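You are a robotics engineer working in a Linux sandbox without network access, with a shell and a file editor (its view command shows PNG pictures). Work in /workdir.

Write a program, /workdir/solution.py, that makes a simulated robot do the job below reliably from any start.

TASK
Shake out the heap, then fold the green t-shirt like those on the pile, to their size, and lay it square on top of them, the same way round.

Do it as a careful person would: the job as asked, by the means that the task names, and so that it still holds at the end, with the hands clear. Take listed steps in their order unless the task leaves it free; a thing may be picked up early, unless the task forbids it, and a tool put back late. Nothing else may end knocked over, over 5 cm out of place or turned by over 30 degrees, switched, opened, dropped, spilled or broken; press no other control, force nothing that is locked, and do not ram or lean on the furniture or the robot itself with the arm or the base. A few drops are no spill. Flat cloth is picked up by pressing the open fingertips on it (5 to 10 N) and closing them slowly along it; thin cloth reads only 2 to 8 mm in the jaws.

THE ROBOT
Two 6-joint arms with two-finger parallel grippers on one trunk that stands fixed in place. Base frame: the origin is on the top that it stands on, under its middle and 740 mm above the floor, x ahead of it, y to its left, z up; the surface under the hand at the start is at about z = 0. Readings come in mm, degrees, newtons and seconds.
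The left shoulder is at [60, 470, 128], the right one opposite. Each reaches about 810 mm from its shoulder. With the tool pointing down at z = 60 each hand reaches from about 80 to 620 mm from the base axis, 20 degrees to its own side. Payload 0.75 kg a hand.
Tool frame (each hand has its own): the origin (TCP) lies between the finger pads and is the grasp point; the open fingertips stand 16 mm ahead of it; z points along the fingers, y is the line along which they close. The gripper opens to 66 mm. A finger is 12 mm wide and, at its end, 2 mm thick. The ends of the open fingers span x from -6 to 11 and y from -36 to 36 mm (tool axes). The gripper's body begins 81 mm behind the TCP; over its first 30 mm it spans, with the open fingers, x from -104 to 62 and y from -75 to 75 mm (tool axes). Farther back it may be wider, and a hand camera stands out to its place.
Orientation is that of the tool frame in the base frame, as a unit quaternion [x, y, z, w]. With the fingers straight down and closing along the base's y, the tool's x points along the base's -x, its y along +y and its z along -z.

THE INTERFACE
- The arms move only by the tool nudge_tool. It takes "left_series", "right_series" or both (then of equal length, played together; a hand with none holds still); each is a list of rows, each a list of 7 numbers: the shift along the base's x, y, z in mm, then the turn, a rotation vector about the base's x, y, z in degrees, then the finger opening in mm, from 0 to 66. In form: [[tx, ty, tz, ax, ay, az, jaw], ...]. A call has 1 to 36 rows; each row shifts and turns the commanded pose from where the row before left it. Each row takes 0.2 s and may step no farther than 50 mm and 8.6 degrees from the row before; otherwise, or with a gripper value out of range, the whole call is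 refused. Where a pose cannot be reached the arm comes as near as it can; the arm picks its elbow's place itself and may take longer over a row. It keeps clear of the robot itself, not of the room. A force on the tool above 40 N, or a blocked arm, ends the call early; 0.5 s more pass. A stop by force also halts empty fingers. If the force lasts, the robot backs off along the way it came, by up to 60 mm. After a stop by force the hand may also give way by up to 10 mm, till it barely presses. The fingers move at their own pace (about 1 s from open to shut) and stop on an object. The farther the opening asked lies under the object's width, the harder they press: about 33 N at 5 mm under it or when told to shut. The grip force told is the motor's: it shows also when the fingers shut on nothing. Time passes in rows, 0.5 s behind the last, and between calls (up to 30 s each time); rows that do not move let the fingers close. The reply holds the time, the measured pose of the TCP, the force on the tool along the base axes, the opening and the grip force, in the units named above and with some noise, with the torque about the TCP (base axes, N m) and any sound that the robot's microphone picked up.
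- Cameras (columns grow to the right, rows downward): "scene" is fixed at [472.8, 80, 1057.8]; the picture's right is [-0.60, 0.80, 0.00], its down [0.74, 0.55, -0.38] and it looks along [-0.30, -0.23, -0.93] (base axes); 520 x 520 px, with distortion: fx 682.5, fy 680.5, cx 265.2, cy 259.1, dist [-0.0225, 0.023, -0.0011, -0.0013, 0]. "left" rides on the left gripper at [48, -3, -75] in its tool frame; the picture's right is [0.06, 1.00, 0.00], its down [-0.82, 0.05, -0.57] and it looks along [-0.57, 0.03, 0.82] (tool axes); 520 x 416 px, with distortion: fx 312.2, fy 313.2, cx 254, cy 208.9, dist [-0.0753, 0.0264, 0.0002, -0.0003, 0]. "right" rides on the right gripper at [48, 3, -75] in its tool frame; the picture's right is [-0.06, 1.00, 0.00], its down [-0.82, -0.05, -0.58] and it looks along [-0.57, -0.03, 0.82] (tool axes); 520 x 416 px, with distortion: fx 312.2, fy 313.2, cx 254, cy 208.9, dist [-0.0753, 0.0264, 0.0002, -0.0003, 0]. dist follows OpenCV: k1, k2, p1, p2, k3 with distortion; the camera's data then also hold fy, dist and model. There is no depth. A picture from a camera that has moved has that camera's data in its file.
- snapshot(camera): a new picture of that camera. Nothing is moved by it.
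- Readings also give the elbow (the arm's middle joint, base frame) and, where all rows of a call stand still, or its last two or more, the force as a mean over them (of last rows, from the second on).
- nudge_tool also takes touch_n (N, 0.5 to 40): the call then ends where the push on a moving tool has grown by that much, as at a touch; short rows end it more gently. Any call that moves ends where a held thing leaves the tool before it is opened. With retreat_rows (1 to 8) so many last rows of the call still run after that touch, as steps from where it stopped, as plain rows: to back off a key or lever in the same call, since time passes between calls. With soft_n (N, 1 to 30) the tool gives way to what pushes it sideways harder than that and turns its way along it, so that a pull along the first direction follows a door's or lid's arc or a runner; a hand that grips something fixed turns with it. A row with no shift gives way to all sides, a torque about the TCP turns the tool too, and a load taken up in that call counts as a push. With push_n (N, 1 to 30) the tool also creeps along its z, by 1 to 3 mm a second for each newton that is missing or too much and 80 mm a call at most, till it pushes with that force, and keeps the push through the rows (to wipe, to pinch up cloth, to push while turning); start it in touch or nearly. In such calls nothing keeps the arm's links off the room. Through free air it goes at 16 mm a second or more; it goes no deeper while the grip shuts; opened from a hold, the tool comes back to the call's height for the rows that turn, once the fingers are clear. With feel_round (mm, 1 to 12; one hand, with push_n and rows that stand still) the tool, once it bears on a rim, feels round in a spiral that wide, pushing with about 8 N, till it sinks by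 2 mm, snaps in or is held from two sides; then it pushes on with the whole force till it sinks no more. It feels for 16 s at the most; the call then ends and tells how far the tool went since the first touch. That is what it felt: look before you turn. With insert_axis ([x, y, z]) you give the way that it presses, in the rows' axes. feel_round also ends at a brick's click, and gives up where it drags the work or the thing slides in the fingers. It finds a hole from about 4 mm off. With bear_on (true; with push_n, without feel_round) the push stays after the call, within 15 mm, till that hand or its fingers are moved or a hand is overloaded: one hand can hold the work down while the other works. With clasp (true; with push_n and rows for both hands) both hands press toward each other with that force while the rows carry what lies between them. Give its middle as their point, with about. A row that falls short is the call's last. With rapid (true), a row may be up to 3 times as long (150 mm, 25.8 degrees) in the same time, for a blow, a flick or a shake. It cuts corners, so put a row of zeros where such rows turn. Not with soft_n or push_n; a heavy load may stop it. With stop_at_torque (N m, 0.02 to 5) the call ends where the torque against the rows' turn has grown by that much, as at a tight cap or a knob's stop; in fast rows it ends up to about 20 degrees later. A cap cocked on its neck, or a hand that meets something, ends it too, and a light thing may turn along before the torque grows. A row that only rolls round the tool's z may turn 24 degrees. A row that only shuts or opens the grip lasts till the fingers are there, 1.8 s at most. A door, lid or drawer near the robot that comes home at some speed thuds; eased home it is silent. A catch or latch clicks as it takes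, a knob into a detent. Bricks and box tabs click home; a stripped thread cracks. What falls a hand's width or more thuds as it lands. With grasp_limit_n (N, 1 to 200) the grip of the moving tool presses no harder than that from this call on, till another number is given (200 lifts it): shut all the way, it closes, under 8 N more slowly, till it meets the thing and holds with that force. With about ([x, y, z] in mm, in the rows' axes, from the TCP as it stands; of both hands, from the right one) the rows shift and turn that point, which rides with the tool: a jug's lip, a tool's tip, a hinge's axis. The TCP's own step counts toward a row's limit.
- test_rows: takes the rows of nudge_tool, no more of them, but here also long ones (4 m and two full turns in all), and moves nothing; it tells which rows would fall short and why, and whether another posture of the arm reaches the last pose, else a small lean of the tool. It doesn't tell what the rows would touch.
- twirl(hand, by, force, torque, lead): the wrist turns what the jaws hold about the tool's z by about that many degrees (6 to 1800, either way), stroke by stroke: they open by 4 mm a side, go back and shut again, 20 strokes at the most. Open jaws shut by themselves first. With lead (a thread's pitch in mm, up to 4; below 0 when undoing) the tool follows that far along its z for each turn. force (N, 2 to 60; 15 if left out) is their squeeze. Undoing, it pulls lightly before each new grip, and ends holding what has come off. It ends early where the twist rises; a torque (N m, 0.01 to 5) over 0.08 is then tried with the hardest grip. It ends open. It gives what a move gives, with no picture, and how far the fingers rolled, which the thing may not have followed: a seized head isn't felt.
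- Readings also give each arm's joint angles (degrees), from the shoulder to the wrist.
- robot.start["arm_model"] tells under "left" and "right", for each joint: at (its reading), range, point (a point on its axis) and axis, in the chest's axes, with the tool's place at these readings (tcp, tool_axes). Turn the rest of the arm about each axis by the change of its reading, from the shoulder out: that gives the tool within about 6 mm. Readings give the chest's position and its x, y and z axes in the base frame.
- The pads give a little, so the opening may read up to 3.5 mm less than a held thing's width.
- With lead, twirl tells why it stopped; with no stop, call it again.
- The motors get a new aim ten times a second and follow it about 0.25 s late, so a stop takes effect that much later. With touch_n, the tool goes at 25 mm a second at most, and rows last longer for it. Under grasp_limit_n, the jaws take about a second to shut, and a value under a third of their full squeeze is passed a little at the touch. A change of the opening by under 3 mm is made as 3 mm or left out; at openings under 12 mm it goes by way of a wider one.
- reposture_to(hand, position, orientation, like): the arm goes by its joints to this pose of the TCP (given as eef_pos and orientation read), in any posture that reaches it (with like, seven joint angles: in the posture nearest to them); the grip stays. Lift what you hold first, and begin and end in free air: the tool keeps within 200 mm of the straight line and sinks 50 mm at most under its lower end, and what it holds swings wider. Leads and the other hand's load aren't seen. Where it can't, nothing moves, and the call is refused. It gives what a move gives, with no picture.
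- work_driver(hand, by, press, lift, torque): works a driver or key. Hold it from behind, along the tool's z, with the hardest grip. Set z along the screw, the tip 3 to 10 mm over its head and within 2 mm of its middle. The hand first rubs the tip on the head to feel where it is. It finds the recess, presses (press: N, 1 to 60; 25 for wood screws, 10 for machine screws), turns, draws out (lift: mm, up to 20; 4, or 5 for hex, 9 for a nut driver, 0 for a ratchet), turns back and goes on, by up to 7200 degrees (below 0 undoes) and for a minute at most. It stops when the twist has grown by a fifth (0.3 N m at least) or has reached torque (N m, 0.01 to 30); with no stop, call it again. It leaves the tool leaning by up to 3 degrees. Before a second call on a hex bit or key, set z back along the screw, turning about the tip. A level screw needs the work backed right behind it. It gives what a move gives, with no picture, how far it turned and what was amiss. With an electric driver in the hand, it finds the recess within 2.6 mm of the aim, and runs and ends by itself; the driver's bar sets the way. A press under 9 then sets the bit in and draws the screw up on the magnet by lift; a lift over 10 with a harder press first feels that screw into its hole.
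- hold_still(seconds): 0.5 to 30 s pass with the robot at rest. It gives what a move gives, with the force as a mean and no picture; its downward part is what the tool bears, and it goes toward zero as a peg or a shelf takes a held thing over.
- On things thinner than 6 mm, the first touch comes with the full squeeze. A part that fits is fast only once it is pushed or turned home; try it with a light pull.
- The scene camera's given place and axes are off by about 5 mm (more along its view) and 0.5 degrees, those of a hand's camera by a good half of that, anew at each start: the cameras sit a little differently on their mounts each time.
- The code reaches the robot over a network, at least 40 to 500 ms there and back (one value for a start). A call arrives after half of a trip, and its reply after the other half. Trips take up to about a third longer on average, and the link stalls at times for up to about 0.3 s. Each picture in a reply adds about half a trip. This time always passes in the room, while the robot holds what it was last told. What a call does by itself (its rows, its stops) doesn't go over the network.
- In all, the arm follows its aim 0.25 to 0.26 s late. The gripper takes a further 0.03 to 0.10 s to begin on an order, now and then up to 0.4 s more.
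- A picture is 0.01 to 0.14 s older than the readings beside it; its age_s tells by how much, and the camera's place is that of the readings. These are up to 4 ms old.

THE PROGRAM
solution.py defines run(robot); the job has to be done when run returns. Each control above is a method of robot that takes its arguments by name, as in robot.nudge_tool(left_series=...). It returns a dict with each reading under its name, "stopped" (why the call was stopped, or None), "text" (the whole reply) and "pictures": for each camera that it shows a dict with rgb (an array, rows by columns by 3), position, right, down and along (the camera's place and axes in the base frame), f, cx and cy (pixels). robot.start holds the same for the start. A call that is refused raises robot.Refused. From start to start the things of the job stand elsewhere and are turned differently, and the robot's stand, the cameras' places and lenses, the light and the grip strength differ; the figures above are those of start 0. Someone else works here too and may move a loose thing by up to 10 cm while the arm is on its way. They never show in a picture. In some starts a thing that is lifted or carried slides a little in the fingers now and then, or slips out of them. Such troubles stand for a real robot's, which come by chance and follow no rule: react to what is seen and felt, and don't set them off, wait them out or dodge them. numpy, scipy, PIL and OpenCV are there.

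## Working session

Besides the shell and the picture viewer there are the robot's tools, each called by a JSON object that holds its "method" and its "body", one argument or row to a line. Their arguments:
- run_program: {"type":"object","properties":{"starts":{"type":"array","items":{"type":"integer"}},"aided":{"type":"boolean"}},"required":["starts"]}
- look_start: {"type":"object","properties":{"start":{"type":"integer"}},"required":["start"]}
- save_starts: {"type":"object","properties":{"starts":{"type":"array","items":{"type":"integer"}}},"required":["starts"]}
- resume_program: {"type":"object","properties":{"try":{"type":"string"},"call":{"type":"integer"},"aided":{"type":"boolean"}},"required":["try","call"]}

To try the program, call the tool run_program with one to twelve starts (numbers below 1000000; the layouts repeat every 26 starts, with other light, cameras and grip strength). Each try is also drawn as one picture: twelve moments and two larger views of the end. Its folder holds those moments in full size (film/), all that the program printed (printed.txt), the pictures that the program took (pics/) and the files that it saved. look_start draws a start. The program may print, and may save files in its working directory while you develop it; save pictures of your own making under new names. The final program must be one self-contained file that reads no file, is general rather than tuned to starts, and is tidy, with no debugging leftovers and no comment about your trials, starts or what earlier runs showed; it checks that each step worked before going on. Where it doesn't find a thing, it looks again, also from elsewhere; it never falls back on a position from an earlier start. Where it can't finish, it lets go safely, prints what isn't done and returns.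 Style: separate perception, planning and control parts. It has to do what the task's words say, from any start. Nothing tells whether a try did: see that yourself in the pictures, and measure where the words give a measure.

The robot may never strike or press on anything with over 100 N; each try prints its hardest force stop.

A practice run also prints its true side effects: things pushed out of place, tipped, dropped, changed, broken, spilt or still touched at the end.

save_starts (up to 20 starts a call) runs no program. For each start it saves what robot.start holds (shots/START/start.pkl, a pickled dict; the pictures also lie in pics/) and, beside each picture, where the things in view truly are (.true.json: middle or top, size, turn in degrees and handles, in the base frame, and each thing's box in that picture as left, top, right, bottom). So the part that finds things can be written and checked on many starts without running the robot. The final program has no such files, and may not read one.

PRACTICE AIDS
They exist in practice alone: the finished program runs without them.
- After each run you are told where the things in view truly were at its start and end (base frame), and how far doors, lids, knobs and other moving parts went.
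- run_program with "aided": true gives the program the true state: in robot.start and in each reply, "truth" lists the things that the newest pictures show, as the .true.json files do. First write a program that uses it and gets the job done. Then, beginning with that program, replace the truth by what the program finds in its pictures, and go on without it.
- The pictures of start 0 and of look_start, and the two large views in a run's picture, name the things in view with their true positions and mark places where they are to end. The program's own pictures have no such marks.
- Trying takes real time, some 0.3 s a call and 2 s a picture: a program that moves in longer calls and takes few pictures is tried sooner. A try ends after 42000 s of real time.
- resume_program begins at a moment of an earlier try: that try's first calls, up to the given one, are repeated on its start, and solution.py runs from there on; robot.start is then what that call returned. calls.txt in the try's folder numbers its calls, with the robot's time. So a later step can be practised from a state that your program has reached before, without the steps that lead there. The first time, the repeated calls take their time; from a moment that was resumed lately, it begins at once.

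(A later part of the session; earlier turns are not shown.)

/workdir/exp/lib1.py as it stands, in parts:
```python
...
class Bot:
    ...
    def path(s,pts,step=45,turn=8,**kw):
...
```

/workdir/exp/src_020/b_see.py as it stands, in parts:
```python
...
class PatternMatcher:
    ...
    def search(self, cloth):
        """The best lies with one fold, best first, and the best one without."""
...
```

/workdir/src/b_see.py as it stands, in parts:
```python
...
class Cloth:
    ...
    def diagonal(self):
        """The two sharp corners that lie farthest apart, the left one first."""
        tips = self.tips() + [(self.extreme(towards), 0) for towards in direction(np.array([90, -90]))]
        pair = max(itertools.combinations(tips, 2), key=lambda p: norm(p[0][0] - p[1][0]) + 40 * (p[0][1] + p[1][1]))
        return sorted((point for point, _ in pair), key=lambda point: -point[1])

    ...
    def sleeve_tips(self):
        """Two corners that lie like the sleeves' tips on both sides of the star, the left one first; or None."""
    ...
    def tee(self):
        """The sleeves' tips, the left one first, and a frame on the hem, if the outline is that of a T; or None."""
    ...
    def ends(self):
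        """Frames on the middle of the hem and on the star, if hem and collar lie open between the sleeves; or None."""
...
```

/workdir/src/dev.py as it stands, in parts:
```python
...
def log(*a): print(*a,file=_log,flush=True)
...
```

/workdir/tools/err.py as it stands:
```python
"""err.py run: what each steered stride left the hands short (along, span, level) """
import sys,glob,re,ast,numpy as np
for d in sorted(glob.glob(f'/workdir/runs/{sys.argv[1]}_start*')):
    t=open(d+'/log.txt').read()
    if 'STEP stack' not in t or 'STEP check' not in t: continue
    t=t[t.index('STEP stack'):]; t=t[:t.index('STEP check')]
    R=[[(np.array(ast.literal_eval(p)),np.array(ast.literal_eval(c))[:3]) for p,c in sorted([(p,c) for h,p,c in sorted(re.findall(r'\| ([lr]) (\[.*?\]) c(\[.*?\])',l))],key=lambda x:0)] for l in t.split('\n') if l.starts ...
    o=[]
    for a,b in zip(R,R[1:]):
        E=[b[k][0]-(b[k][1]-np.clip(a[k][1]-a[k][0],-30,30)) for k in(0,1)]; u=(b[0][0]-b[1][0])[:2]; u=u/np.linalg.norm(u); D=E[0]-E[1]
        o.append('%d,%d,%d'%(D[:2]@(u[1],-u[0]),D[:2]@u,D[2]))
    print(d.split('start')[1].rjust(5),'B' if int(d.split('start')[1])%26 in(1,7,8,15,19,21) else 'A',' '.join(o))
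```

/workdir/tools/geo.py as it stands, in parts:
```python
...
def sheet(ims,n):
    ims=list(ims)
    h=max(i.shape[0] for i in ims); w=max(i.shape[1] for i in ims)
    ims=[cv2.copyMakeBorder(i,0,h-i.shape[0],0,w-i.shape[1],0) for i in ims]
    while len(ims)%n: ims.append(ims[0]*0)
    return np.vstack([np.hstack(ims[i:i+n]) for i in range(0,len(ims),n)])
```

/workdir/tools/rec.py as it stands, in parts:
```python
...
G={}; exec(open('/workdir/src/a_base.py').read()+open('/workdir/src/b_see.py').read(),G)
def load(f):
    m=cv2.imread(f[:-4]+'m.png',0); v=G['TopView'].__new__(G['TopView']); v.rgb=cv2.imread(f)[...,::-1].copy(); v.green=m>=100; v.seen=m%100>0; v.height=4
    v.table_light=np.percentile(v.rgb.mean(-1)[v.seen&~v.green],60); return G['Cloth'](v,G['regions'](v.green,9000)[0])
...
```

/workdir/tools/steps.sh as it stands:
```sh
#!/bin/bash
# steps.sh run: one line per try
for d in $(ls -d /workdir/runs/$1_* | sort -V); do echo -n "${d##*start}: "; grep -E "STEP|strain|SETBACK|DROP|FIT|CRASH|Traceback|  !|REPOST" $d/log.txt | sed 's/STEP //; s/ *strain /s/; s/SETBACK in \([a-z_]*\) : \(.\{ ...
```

```bash
cd /workdir/tools; ./steps.sh 035; cat tops2.py; for d in ../runs/035_*; do echo ${d##*start} $(grep -E "seen over" $d/log.txt | head -1) $(grep WIDTHS $d/log.txt | tail -1) $(grep -o " w[0-9]* |" $d/log.txt | tail -1); done; python tops2.py 6 .6 035
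```

```text
237: h_sleeves F1 s-1 s8 F2 stack push_pile check_pile  FIT [0, 7] 8 True True push_pile 

15557: h_sleeves F1 s7 s73 s8 F2 stack check_pile  FIT [0, 9] 11 True True 

27437: h_sleeves F1 s5 s22 F2 stack check_pile  FIT [-3, 1] 10 True True 

42522: h_sleeves F1 s-2 s4 F2 stack check_pile  FIT [0, -2] 11 True True 

53056: h_sleeves F1 s-4 s5 F2 stack push_pile check_pile  FIT [0, 7] 14 True True push_pile 

54905: h_sleeves F1 s3 s82 s78 s9 F2 stack short5 check_pile  FIT [-4, 1] 10 True True 

59808: h_sleeves F1 s3 F2 stack check_pile  FIT [-6, 3] 11 True True 

61953: h_sleeves F1 s1 s17  !play(stopped in row 16 (left hand) recover drag h_corners short13 short21 short24 short26 h_apex h_corners !travel(there is no free way for the) h_apex h_corners h_apex h_corners drag h_corners short13 short21 short24 short26 h_apex h_corners short8 short20 short22 short24 h_apex h_corners short16 short22 short23 short24 h_corners h_sleeves h_corners short9 short20 short22 short27 h_apex h_corners h_sleeves F1 s-5 s6 F2 stack check_pile  FIT [-6, -2] 12 True True 

70872: h_sleeves F1 s-1 s78 s1 F2 stack push_pile check_pile  FIT [0, -1] 10 True True push_pile 

71290: h_sleeves F1 s-3 s7 F2 stack check_pile  FIT [1, 4] 13 True True 

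73057: h_sleeves F1 s3 s6 F2 stack check_pile  FIT [0, 8] 12 True True 

91381: h_sleeves F1 s7 s8 F2 stack check_pile  FIT [2, 4] 15 True True 

"""tops2.py N scale run [starts]: the pictures of the pile's top"""
import sys,glob,re,cv2
from geo import sheet
ims=[]
for d in ([f'/workdir/runs/{sys.argv[3]}_start{s}' for s in sys.argv[4:]] or sorted(glob.glob(f'/workdir/runs/{sys.argv[3]}_*'),key=lambda d:int(re.search(r'start(\d+)',d)[1]))):
    for f in sorted(glob.glob(d+'/top_*.png')):
        im=cv2.resize(cv2.imread(f),None,fx=float(sys.argv[2]),fy=float(sys.argv[2]),interpolation=cv2.INTER_AREA); cv2.putText(im,d.split('start')[1]+'/'+f[-5],(3,14),0,.5,(0,0,255),1); ims.append(im)
cv2.imwrite('/workdir/view/b.png',sheet(ims,int(sys.argv[1])))
15557 seen over [5, 26] [-6, 3] fill 0.86 star [36, 23] WIDTHS [174, 170, 170, 172, 178] w3558 |
237 seen over [0, 22] [2, -2] fill 0.89 star [21, 24] WIDTHS [185, 183, 180, 179, 179] w4253 |
27437 seen over [-7, 8] [11, 6] fill 0.88 star [30, -12] WIDTHS [182, 176, 166, 164, 170] w3903 |
42522 seen over [5, 10] [-7, 15] fill 0.86 star [34, 5] WIDTHS [172, 168, 166, 166, 172] w3111 |
53056 seen over [2, 22] [-4, 0] fill 0.86 star [33, 5] WIDTHS [169, 165, 165, 165, 165] w3546 |
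54905 seen over [-4, 14] [14, 12] fill 0.88 star [27, 12] WIDTHS [200, 190, 182, 180, 198] w3540 |
59808 seen over [-8, 24] [20, 16] fill 0.86 star [17, -2] WIDTHS [184, 185, 183, 181, 182] w3567 |
61953 seen over [-2, 10] [19, 15] fill 0.90 star [21, 20] WIDTHS [190, 184, 180, 176, 190] w11856 |
70872 seen over [-1, 7] [1, 9] fill 0.86 star [35, -19] WIDTHS [186, 170, 158, 158, 156] w3093 |
71290 seen over [5, 13] [3, 1] fill 0.89 star [34, 7] WIDTHS [188, 182, 174, 174, 178] w4050 |
73057 seen over [5, 24] [0, -4] fill 0.89 star [47, 14] WIDTHS [190, 185, 179, 178, 179] w3279 |
91381 seen over [10, 22] [-2, 11] fill 0.84 star [37, 19] WIDTHS [176, 176, 172, 174, 174] w3613 |
```

View /workdir/view/b.png

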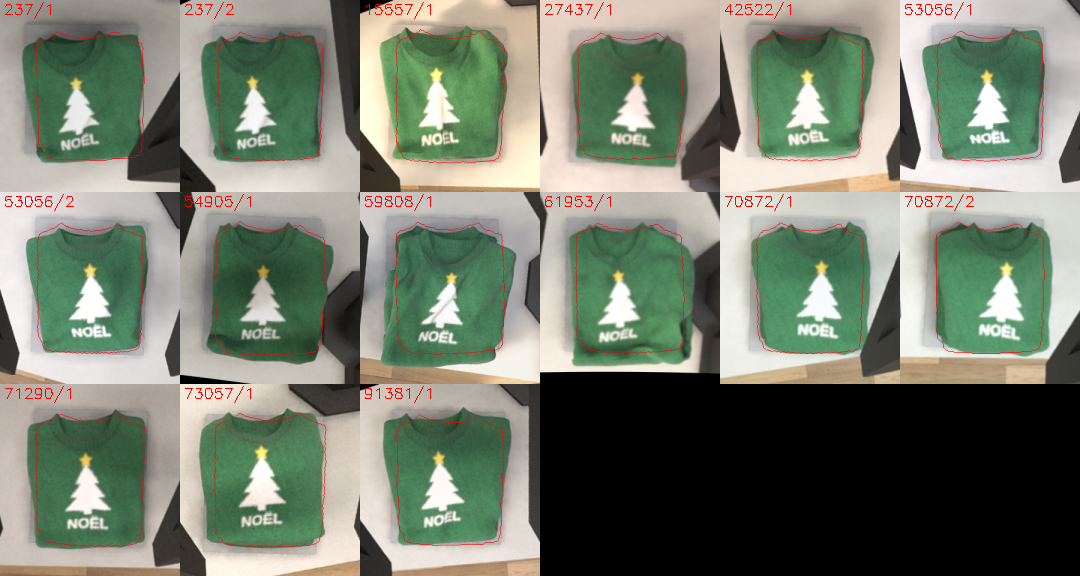

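```bash
cd /workdir/tools && cat > bias.py <<'E'
import sys,glob,re,ast,numpy as np
np.set_printoptions(suppress=True,linewidth=200)
for run in sys.argv[1:]:
  for B in (0,1):
    A=[]
    for d in sorted(glob.glob(f'/workdir/runs/{run}_start*/log.txt')):
        s=int(d.split('start')[1].split('/')[0]); t=open(d).read()
        m=re.search(r'seen over (\[.*?\]) (\[.*?\]) fill \S+ star (\[.*?\])',t)
        if (s%26 in(1,7,8,15,19,21))!=B or not m: continue
        a,b,c=map(ast.literal_eval,m.groups()); row=[a[0],b[0],a[1],b[1],*c]
        m=re.search(r'TOP #\d+ pile \((\[.*?\]), (-?[\d.]+)\)\n.*own (\[.*\]) neck (\[.*?\]) open ([\d.]+) top ([\d.]+) corners (\[.*\]) sides',t)
        if m:
            c=np.array(eval(m[1])); a=np.radians(float(m[2])); R=np.array([[np.cos(a),np.sin(a)],[-np.sin(a),np.cos(a)]]); K=(np.array(eval(m[7]))-c)@R.T; X=np.sort(K[:,0]); Y=np.sort(K[:,1])
            row+=[X[2:].mean()-114,-X[:2].mean()-114,Y[2:].mean()-94.5,-Y[:2].mean()-94.5]
        A.append(row)
    print(run,'AB'[B],len(A),'collar fold left right star2 | true4',np.median(A,0).round(0),np.std(A,0).round(0))
E
python bias.py 026 028 030 035; for s in 59808 61953 54905 27437; do grep -A60 "CROSS" ../runs/035_start$s/log.txt | grep -E "CROSS|plan cost|shut" | tail -4; grep -B2 "STEP check" ../runs/035_start$s/log.txt | head -1; done; python err.py 035 | cut -c1-250 | grep B; ls ../runs/035_start59808 ../runs/035_start59808/film
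```

```text
026 A 8 collar fold left right star2 | true4 [  1.   8.  12.  12.  29.  -0. -24.  -7.   1.  -5.] [ 7.  7.  7.  8.  7.  9.  8.  7. 11. 12.]
026 B 2 collar fold left right star2 | true4 [ -6.  36.  14.  31.  18.   6. -48.  15.  -4.   5.] [ 2.  2.  4.  7.  6. 15.  8.  4.  6.  2.]
028 A 3 collar fold left right star2 | true4 [ -8.  20.  12.   1.  34.  12. -32.   1.  -3. -11.] [8. 3. 6. 5. 4. 2. 6. 6. 5. 8.]
028 B 4 collar fold left right star2 | true4 [ -7.  20.  10.  20.  22.  -3. -39.   4.   0.  -3.] [ 4.  4.  4. 11.  8. 11.  8.  4.  7.  9.]
030 A 9 collar fold left right star2 | true4 [  8.  -3.  13.   6.  41.   0. -17. -18. -10.  -4.] [ 7.  3. 11.  8.  6. 10.  8.  6.  7.  4.]
030 B 2 collar fold left right star2 | true4 [ 12.   8.  10.  27.  43. -20. -16.  -5. -12.   4.] [ 4. 11.  1.  0.  8. 10.  3. 12.  5.  6.]
035 A 8 collar fold left right star2 | true4 [ 5. -1. 22.  2. 34. 10.] [ 3.  3.  7.  6.  7. 13.]
035 B 4 collar fold left right star2 | true4 [-6. 16. 12. 14. 24.  5.] [ 2.  4.  6.  4.  5. 12.]
  plan cost 177.0 cpu 2.4 ('l', [303, 114, -176, 0, 44], [-71, -157, -113, -48, 43]) ('r', [196, 108, 4, 0, 22], [-57, -277, 97, -24, 46])
  plan cost 23952.9 cpu 2.1 ('l', [196, 108, 169, 0, -44], [-57, -277, -158, 48, 60]) ('r', [303, 114, 19, 0, 33], [-71, -157, 112, -12, 10])
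  plan cost 177.0 cpu 2.4 ('l', [303, 114, -176, 0, 44], [-71, -157, -113, -48, 43]) ('r', [196, 108, 4, 0, 22], [-57, -277, 97, -24, 46])
  shut #76 t170.2 w2570 | l [300,111,13] c[300,112,11,-176,0,44] F[6,-3,12] w7.2/22 | r [192,104,8] c[188,101,12,4,0,22] F[-2,-9,8] w6.7/18
carry #97 t196.2 w3462 | l [-55,-156,81] c[-60,-158,91,-98,-48,34] F[0,3,3] w6.2 | r [-45,-276,72] c[-51,-275,78,97,-24,46] F[0,0,0] w6.0
  plan cost 234.3 cpu 2.4 ('l', [319, 100, 178, 0, 44], [-69, -214, -82, -60, 24]) ('r', [219, 103, -2, 0, 22], [-54, -327, 113, 0, -21])
  plan cost inf cpu 0.0
  plan cost 234.3 cpu 2.4 ('l', [319, 100, 178, 0, 44], [-69, -214, -82, -60, 24]) ('r', [219, 103, -2, 0, 22], [-54, -327, 113, 0, -21])
  shut #454 t958.4 w11261 | l [333,103,5] c[333,98,11,178,0,44] F[6,-4,12] w6.9/16 | r [214,116,5] c[218,109,12,-2,0,22] F[-2,-7,8] w6.9/14
carry #478 t985.6 w11774 | l [-51,-215,69] c[-66,-215,84,-97,-48,34] F[3,-8,3] w6.3 | r [-38,-325,71] c[-42,-326,79,128,12,-23] F[3,-4,0] w5.1
  plan cost 439.5 cpu 2.3 ('l', [311, 106, -2, 0, -22], [44, -191, 74, 12, -45]) ('r', [211, 110, 13, 0, 22], [42, -305, 104, 48, 34])
  plan cost inf cpu 0.0
  plan cost 439.5 cpu 2.3 ('l', [311, 106, -2, 0, -22], [44, -191, 74, 12, -45]) ('r', [211, 110, 13, 0, 22], [42, -305, 104, 48, 34])
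  shut #84 t169.6 w2458 | l [309,95,5] c[309,97,12,-2,0,-22] F[3,-3,10] w6.6/20 | r [193,114,8] c[192,112,12,13,0,22] F[0,-1,10] w6.6/16
carry #114 t200.6 w3444 | l [60,-191,70] c[51,-194,85,74,12,-45] F[0,10,0] w6.3 | r [61,-306,76] c[60,-306,76,103,36,45] F[4,0,-1] w5.9
  plan cost 47.0 cpu 2.1 ('l', [319, 98, 1, 0, -33], [117, -185, 85, 24, -57]) ('r', [219, 96, 1, 0, 11], [106, -298, 85, 36, 35])
  plan cost inf cpu 0.0
  plan cost 47.0 cpu 1.9 ('l', [319, 98, 1, 0, -33], [117, -185, 85, 24, -57]) ('r', [219, 96, 1, 0, 11], [106, -298, 85, 36, 35])
  shut #90 t208.0 w2913 | l [320,85,1] c[325,84,12,1,0,-33] F[3,-3,10] w7.9/9 | r [221,98,1] c[221,96,13,1,0,11] F[-2,-4,8] w7.5/18
carry #122 t244.2 w3823 | l [132,-188,68] c[129,-190,77,85,24,-57] F[1,-1,2] w7.3 | r [125,-301,68] c[122,-302,71,85,36,35] F[6,-1,2] w6.8
27437 B 0,-4,-10 1,-1,-6 0,1,-1 -6,1,5 0,-1,9 0,0,-4 0,0,-2 -1,1,1 1,0,7 2,0,-7 1,1,-9 -3,1,7 1,0,7 2,-1,-5 0,0,-5 -2,0,-5 0,0,-7 -1,0,1 -1,0,8 2,1,-5 0,1,-4 5,1,-2 0,-1,-5 -3,1,-8 0,-2,0 0,2,-1 0,3,-4 2,1,-2 3,-1,19 1,0,3 -3,-1,0
54905 B -5,-1,2 1,-1,5 0,0,-9 0,0,-8 0,2,10 3,0,6 3,0,-10 -5,0,-6 -2,2,8 0,0,7 0,0,-4 0,0,-5 0,1,-7 0,0,11 5,0,-3 0,-1,-7 -1,0,-5 1,0,-5 0,0,-1 -2,2,0 1,1,4 -1,1,16 0,0,0 0,2,-10 3,-1,0 -3,-3,8 -1,0,-4 4,3,-5 2,0,-1
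59808 B -1,0,8 -1,0,-8 0,0,-10 2,0,5 2,-1,9 3,1,1 -2,0,-2 0,0,3 1,0,2 0,0,2 0,0,0 0,1,0 -1,1,0 0,-1,0 -5,2,-7 0,0,-2 3,1,3 0,0,3 -3,0,-2 4,0,4
61953 B 0,0,4 0,-1,-8 -1,0,-9 2,-1,6 3,-1,-6 1,0,-9 -7,0,1 0,2,1 -2,-1,3 0,1,2 0,0,2 -1,2,3 0,0,6 1,0,1 3,0,-3 1,0,2 -1,0,0 5,2,3 1,4,-8 -1,0,-2 0,-2,3 3,-1,6 2,-3,-2
../runs/035_start59808:
calls.txt
film
film.png
log.txt
look_013.png
look_013g.png
look_013m.png
look_030.png
look_030g.png
look_030m.png
look_046.png
look_046g.png
look_046m.png
look_068.png
look_068g.png
look_068m.png
pics
printed.txt
solution.py
top_1.png

../runs/035_start59808/film:
00_0s.png
01_15s.png
02_25s.png
03_54s.png
04_66s.png
05_86s.png
06_105s.png
07_121s.png
08_148s.png
09_165s.png
10_196s.png
11_211s.png
```

```bash
cd /workdir/tools && cat lk.py; grep -E "STEP|LOOK|  !|SETBACK|REPOST|PLAN_HANG|shut" ../runs/035_start61953/log.txt | cut -c1-170 | sed 's/ F\[[^]]*\]//g' | sed -n 5,90p; python lk.py 6 .45 035 1: 61953
```

```text
"""lk.py N scale run first starts: the saved map views of the shirt, with grips"""
import sys,glob,os,cv2,numpy as np
from geo import sheet
ims=[]; sl=slice(*[int(x) if x else None for x in sys.argv[4].split(':')])
for st in sys.argv[5:]:
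    for f in sorted(glob.glob(f'/workdir/runs/{sys.argv[3]}_start{st}/look_???.png'))[sl]:
        g=f[:-4]+'g.png'; im=cv2.imread(g if os.path.exists(g) else f)
        B=int(st)%26 in(1,7,8,15,19,21); im=im[170:510,70:360] if B else im[50:390,70:360]
        im=cv2.resize(np.ascontiguousarray(im.transpose(1,0,2)[::-1,::-1]),None,fx=float(sys.argv[2]),fy=float(sys.argv[2]),interpolation=cv2.INTER_AREA); im=cv2.convertScaleAbs(im,alpha=1.3)
        cv2.putText(im,st+' '+f[-7:-4],(3,14),0,.5,(0,0,255),1); ims.append(im)
cv2.imwrite('/workdir/view/a.png',sheet(ims,int(sys.argv[1])))
LOOK #28 centre [250, 61] area 67780 print 1836 star [285, 68] diag 482
STEP fold_first_side
PLAN_HANG ([185, 95], 180.0, 0)
  shut #36 t79.6 w1120 | l [186,-41,9] c[184,-44,9,2,0,22] w3.6/6 | r [334,-18,8] c[334,-21,10,0,0,0] w4.2/23
     ! stopped in row 16 (left hand): the held thing left the tool; the commanded pose is now the measured one
SETBACK in play : stopped in row 16 (left hand): the held thing left the tool; the commanded pose is now the measured one
STEP recover
LOOK #48 centre [236, 78] area 40620 print 0 star None diag 331
STEP drag_by_corner
  shut #55 t116.8 w1888 | l [249,-94,9] c[249,-96,10,-61,0,11] w3.6/23
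LOOK #62 centre [246, 188] area 54664 print 0 star None diag 438
STEP drag_by_corner
  shut #70 t144.2 w2345 | l [222,11,7] c[223,11,10,-83,0,11] w6.6/17
LOOK #77 centre [278, 261] area 53412 print 0 star None diag 448
STEP hang_by_corners
PLAN_HANG ([135, 140], 180.0, 0)
  shut #86 t177.8 w2820 | l [280,435,5] c[285,434,10,-86,0,0] w6.3/13 | r [239,75,5] c[251,75,10,53,0,11] w2.7/23
     ! left hand out of reach, approached as far as the arm can: row 3 (row 3: the arm would meet the robot's body; short by 13.0 mm and 0.0 degrees)
     ! left hand out of reach, approached as far as the arm can: row 1 (row 1: the arm would meet the robot's body; short by 21.0 mm and 0.0 degrees)
     ! left hand out of reach, approached as far as the arm can: row 1 (row 1: the arm would meet the robot's body; short by 24.0 mm and 1.0 degrees)
     ! left hand out of reach, approached as far as the arm can: row 1 (row 1: the arm would meet the robot's body; short by 26.0 mm and 1.0 degrees)
LOOK #98 centre [195, 162] area 73524 print 0 star None diag 419
STEP hang_by_apex
STEP hang_by_corners
PLAN_HANG ([135, 140], 180.0, 0)
  shut #108 t216.0 w3626 | l [130,363,1] c[135,354,9,-59,0,-33] w9.3/23 | r [334,116,6] c[334,115,9,17,0,22] w3.3/23
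SETBACK in travel : there is no free way for the hands
SETBACK in travel : there is no free way for the hands
SETBACK in travel : there is no free way for the hands
LOOK #115 centre [174, 163] area 78300 print 0 star None diag 421
STEP hang_by_apex
STEP hang_by_corners
PLAN_HANG ([135, 140], 180.0, 0)
  shut #124 t257.7 w4107 | l [308,37,2] c[312,29,10,-41,0,-11] w3.9/23 | r [123,-9,7] c[122,-6,10,36,0,0] w3.3/5
LOOK #131 centre [239, 131] area 66644 print 0 star None diag 381
STEP hang_by_apex
STEP hang_by_corners
PLAN_HANG ([430, 40], 0.0, 0)
  shut #139 t293.2 w4412 | l [354,260,6] c[357,257,10,-177,0,0] w5.4/23 | r [137,248,15] c[129,249,8,-68,0,-44] w3.6/22
LOOK #146 centre [299, 38] area 82676 print 3352 star [245, 130] diag 403
STEP drag_by_corner
  shut #153 t326.8 w4822 | l [435,-112,15] c[430,-116,9,-55,0,33] w2.7/7
LOOK #160 centre [240, 200] area 57768 print 0 star None diag 452
STEP hang_by_corners
PLAN_HANG ([135, 140], 180.0, 0)
  shut #168 t363.5 w5143 | l [273,435,2] c[274,436,10,-112,0,11] w3.9/8 | r [250,27,8] c[251,19,10,117,0,11] w3.6/23
     ! left hand out of reach, approached as far as the arm can: row 3 (row 3: the arm would meet the robot's body; short by 13.0 mm and 0.0 degrees)
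     ! left hand out of reach, approached as far as the arm can: row 1 (row 1: the arm would meet the robot's body; short by 21.0 mm and 0.0 degrees)
     ! left hand out of reach, approached as far as the arm can: row 1 (row 1: the arm would meet the robot's body; short by 24.0 mm and 0.0 degrees)
     ! left hand out of reach, approached as far as the arm can: row 1 (row 1: the arm would meet the robot's body; short by 26.0 mm and 0.0 degrees)
LOOK #182 centre [242, 136] area 91056 print 0 star None diag 488
STEP hang_by_apex
STEP hang_by_corners
PLAN_HANG ([135, 140], 180.0, 0)
  shut #191 t403.9 w5576 | l [416,225,3] c[417,229,10,2,0,0] w3.3/23 | r [120,-63,3] c[128,-65,10,72,0,0] w3.0/24
LOOK #198 centre [257, 134] area 102532 print 0 star None diag 485
STEP hang_by_corners
PLAN_HANG ([135, 140], 180.0, 0)
  shut #206 t440.9 w6052 | l [425,246,2] c[426,248,10,-139,0,11] w4.5/6 | r [397,-7,8] c[396,-9,10,127,0,11] w3.6/22
LOOK #213 centre [295, 141] area 112704 print 0 star None diag 465
STEP hang_by_corners
PLAN_HANG ([135, 140], 180.0, 0)
  shut #223 t478.5 w6392 | l [133,274,0] c[137,275,9,-38,0,-22] w3.6/22 | r [408,-22,4] c[407,-22,10,149,0,0] w2.7/23
     ! left hand out of reach, approached as far as the arm can: row 3 (row 3: the arm would meet the robot's body; short by 8.0 mm and 0.0 degrees)
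     ! left hand out of reach, approached as far as the arm can: row 1 (row 1: the arm would meet the robot's body; short by 20.0 mm and 0.0 degrees)
     ! left hand out of reach, approached as far as the arm can: row 1 (row 1: the arm would meet the robot's body; short by 22.0 mm and 0.0 degrees)
     ! left hand out of reach, approached as far as the arm can: row 1 (row 1: the arm would meet the robot's body; short by 24.0 mm and 0.0 degrees)
LOOK #239 centre [229, 130] area 94252 print 0 star None diag 487
STEP hang_by_apex
STEP hang_by_corners
PLAN_HANG ([135, 140], 180.0, 0)
  shut #246 t524.9 w6983 | l [396,241,3] c[397,244,10,-139,0,11] w4.5/8 | r [97,-69,6] c[102,-73,10,48,0,-11] w5.1/3
     ! left hand out of reach, approached as far as the arm can: row 3 (row 3: the arm would meet the robot's body; short by 16.0 mm and 0.0 degrees)
     ! left hand out of reach, approached as far as the arm can: row 1 (row 1: the arm would meet the robot's body; short by 22.0 mm and 0.0 degrees)
     ! left hand out of reach, approached as far as the arm can: row 1 (row 1: the arm would meet the robot's body; short by 23.0 mm and 0.0 degrees)
     ! left hand out of reach, approached as far as the arm can: row 1 (row 1: the arm would meet the robot's body; short by 24.0 mm and 0.0 degrees)
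LOOK #258 centre [255, 154] area 105748 print 0 star None diag 504
STEP hang_by_corners
PLAN_HANG ([135, 140], 180.0, 0)
  shut #266 t568.9 w7460 | l [417,284,3] c[423,289,10,-142,0,11] w3.0/6 | r [398,26,13] c[402,18,9,123,0,22] w3.6/10
LOOK #273 centre [291, 146] area 116152 print 0 star None diag 473
STEP hang_by_corners
PLAN_HANG ([430, 40], 0.0, 0)
  shut #281 t603.0 w7680 | l [125,249,2] c[129,249,10,-47,0,-11] w4.8/23 | r [139,7,7] c[140,3,10,51,0,0] w3.6/23
LOOK #290 centre [266, 49] area 106660 print 4688 star [140, 52] diag 473
STEP hang_by_sleeves
```

View /workdir/view/a.png

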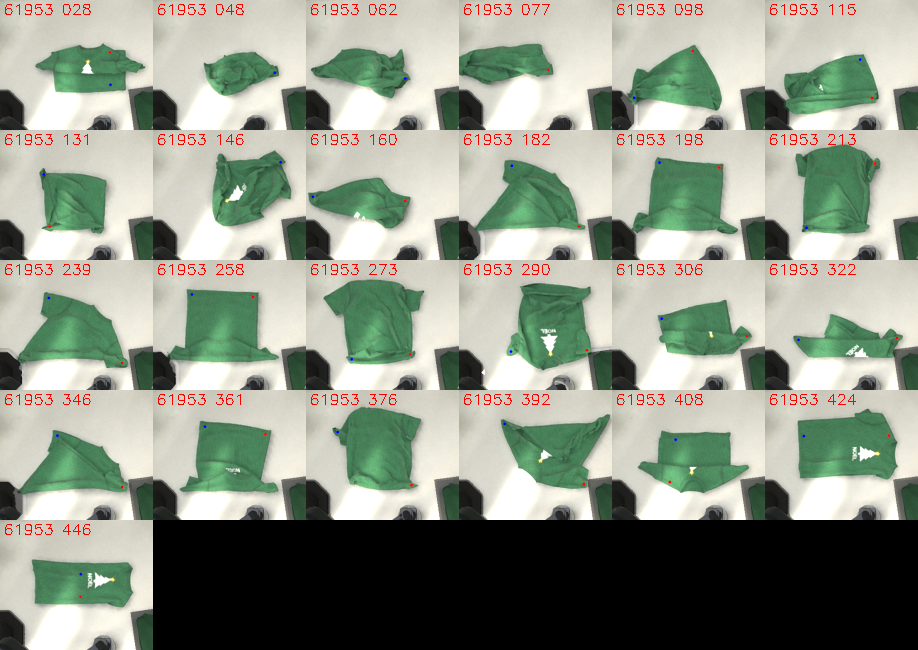

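```bash
cd /workdir/tools && cat > tri.py <<'E'
import sys,glob,re,cv2,numpy as np,os
from rec import G,load
from geo import sheet
ims=[]
for d in sorted(glob.glob('/workdir/runs/0[23]*_start*')):
    if not os.path.exists(d+'/log.txt') or d.split('/')[-1][:3] not in sys.argv[1:]: continue
    last=[]
    for l in open(d+'/log.txt'):
        if l.startswith('STEP'): last.append(l.split()[1])
        m=re.match(r'LOOK #(\d+) c',l)
        if m:
            f=f'{d}/look_{int(m[1]):03d}.png'
            if last[-1:]==['hang_by_corners'] and os.path.exists(f[:-4]+'m.png'):
                c=load(f); im=cv2.imread(f); st=int(d.split('start')[1].split('_')[0]); im=im[190:490,90:330] if st%26 in(1,7,8,15,19,21) else im[70:370,90:330]
                im=cv2.convertScaleAbs(cv2.resize(np.ascontiguousarray(im.transpose(1,0,2)[::-1,::-1]),None,fx=.42,fy=.42,interpolation=cv2.INTER_AREA),alpha=1.3)
                cv2.putText(im,f"{d.split('/')[-1][1:3]}/{st}/{m[1]} {'a' if 'hang_by_apex' in last else ''}",(2,10),0,.36,(0,0,255),1)
                cv2.putText(im,f"{G['area'](c.mask)/1000:.0f} {G['norm'](np.subtract(*c.diagonal())):.0f} {'S' if c.sleeve_tips() else '*' if c.star is not None else ''}{'T' if c.tee() else ''}",(2,96),0,.4,(255,0,0),1); ims.append(im)
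            last=[]
print(len(ims)); cv2.imwrite('/workdir/view/a.png',sheet(ims[:72],9))
E
ls ../runs | cut -c1-3 | uniq | tail -12 | tr '\n' ' '; python tri.py 022 023 024 025 026 027 028 030
```

```text
020 021 022 023 024 025 026 027 028 029 030 035 13
```

View /workdir/view/a.png

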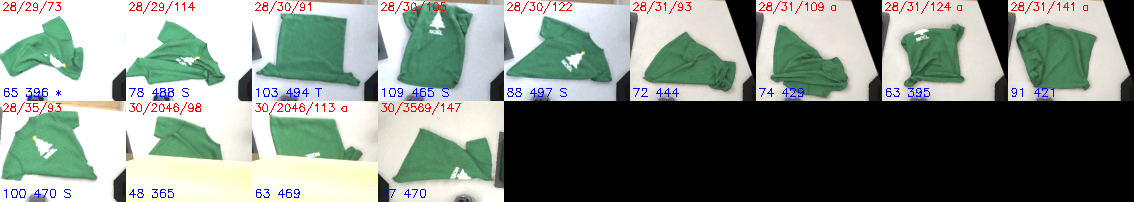

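```bash
cd /workdir/tools && cat > _c.py <<'E'
import sys,glob,re,cv2,numpy as np,os
from rec import G,load
o=[]
for d in sorted(glob.glob('/workdir/runs/0[23]*_start*')):
    if not os.path.exists(d+'/log.txt') or d.split('/')[-1][:3]<'026': continue
    ev=re.findall(r'^(?:LOOK #(\d+) c|STEP (\w+))',open(d+'/log.txt').read(),re.M)
    for i in range(1,len(ev)-2):
        if ev[i][0] and ev[i+1][1]=='hang_by_sleeves' and ev[i+2][0]:
            try: a,b=(load(f'{d}/look_{int(ev[k][0]):03d}.png') for k in(i,i+2))
            except Exception: continue
            s=a.sleeve_tips(); t=b.sleeve_tips(); o.append((int(G['norm'](s[0]-s[1])) if s else 0,int(G['area'](a.mask)/1000),'ends' if t and b.ends() else int(G['norm'](t[0]-t[1])) if t else '-'))
print(sorted(o,key=lambda r:r[0]))
E
python _c.py; grep -n -B8 -A3 "no free way" ../runs/035_start61953/log.txt | cut -c1-200 | head -30;  grep -n -B2 -A6 "short by 13" ../runs/035_start61953/log.txt | cut -c1-200 | head -9 | grep -v '  !'
```

```text
[(0, 63, 476), (0, 114, 498), (372, 106, 424), (399, 42, '-'), (424, 69, '-'), (428, 56, 'ends'), (432, 60, 486), (434, 73, 476), (442, 56, 484), (444, 46, 486), (444, 72, 'ends'), (445, 73, 'ends'), (448, 72, 488), (449, 67, 488), (452, 41, 'ends'), (454, 63, 484), (458, 57, 'ends'), (460, 58, 'ends'), (462, 72, 'ends'), (462, 73, 'ends'), (464, 79, 'ends'), (464, 62, 'ends'), (464, 64, 'ends'), (468, 59, 'ends'), (470, 68, 'ends'), (470, 100, 'ends'), (474, 68, 486), (476, 54, 'ends'), (476, 65, 482), (479, 94, 'ends'), (484, 62, 480), (486, 61, 494), (488, 72, 488), (488, 74, 'ends'), (488, 71, 'ends'), (494, 68, 498)]
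105-  offset #102 [332, 100] [-6, -14] exp [-6, -9] agree 0.96 
106-settle #104 t211.2 w3530 | l [129,361,7] c[135,354,9,-59,0,-33] F[-3,2,1] w38.1 | r [336,110,7] c[334,115,9,17,0,22] F[-4,-12,7] w37.5
107-press #107 t214.1 w3581 | l [129,361,1] c[135,354,9,-59,0,-33] F[1,-3,8] w38.1 | r [337,112,7] c[334,115,9,17,0,22] F[-3,-10,9] w37.2
108-  shut #108 t216.0 w3626 | l [130,363,1] c[135,354,9,-59,0,-33] F[3,-1,12] w9.3/23 | r [334,116,6] c[334,115,9,17,0,22] F[-5,-10,9] w3.3/23
109-carry #109 t220.3 w3701 | l [283,317,386] c[285,319,395,-120,12,22] F[0,-6,-4] w8.4 | r [283,-28,379] c[285,-38,399,-45,36,-11] F[4,12,7] w3.0
110-shake #110 t221.7 w3725 | l [280,321,388] c[285,319,395,-120,12,22] F[-3,-5,-6] w8.4 | r [277,-34,385] c[285,-38,399,-45,36,-11] F[-3,-1,-7] w3.0
111-carry #111 t226.7 w3824 | l [135,318,13] c[135,319,12,-120,-24,22] F[1,-2,3] w8.4 | r [138,-36,15] c[135,-38,16,-45,12,-11] F[2,4,7] w3.0
112-let_go #113 t229.9 w3894 | l [105,339,82] c[112,333,85,-120,-36,22] F[-2,0,-2] w20.4 | r [112,-62,68] c[115,-53,89,-45,12,-11] F[0,-1,-4] w15.0
113:SETBACK in travel : there is no free way for the hands
114:SETBACK in travel : there is no free way for the hands
115:SETBACK in travel : there is no free way for the hands
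116-LOOK #115 centre [174, 163] area 78300 print 0 star None diag 421
117-STEP hang_by_apex
118-STEP hang_by_corners
89-shake #88 t182.8 w2946 | l [283,360,396] c[285,362,398,-60,-12,22] F[-3,-2,-6] w4.8 | r [282,-72,392] c[285,-81,398,90,-24,22] F[-4,-5,-8] w2.4
90-carry #89 t187.7 w3103 | l [131,361,15] c[135,362,15,-60,0,-22] F[2,-3,1] w4.5 | r [133,-80,13] c[135,-81,15,90,-12,11] F[1,5,2] w2.4
95-let_go #94 t192.6 w3233 | l [117,360,22] c[116,361,24,-61,0,-31] F[5,-3,-6] w15.6 | r [115,-106,72] c[115,-96,88,90,-12,11] F[0,-1,-4] w14.4
96-  register #98 [141, 348, 243] [-1, 1, 0] agree 0.86 cpu 0.0
97-LOOK #98 centre [195, 162] area 73524 print 0 star None diag 419
```

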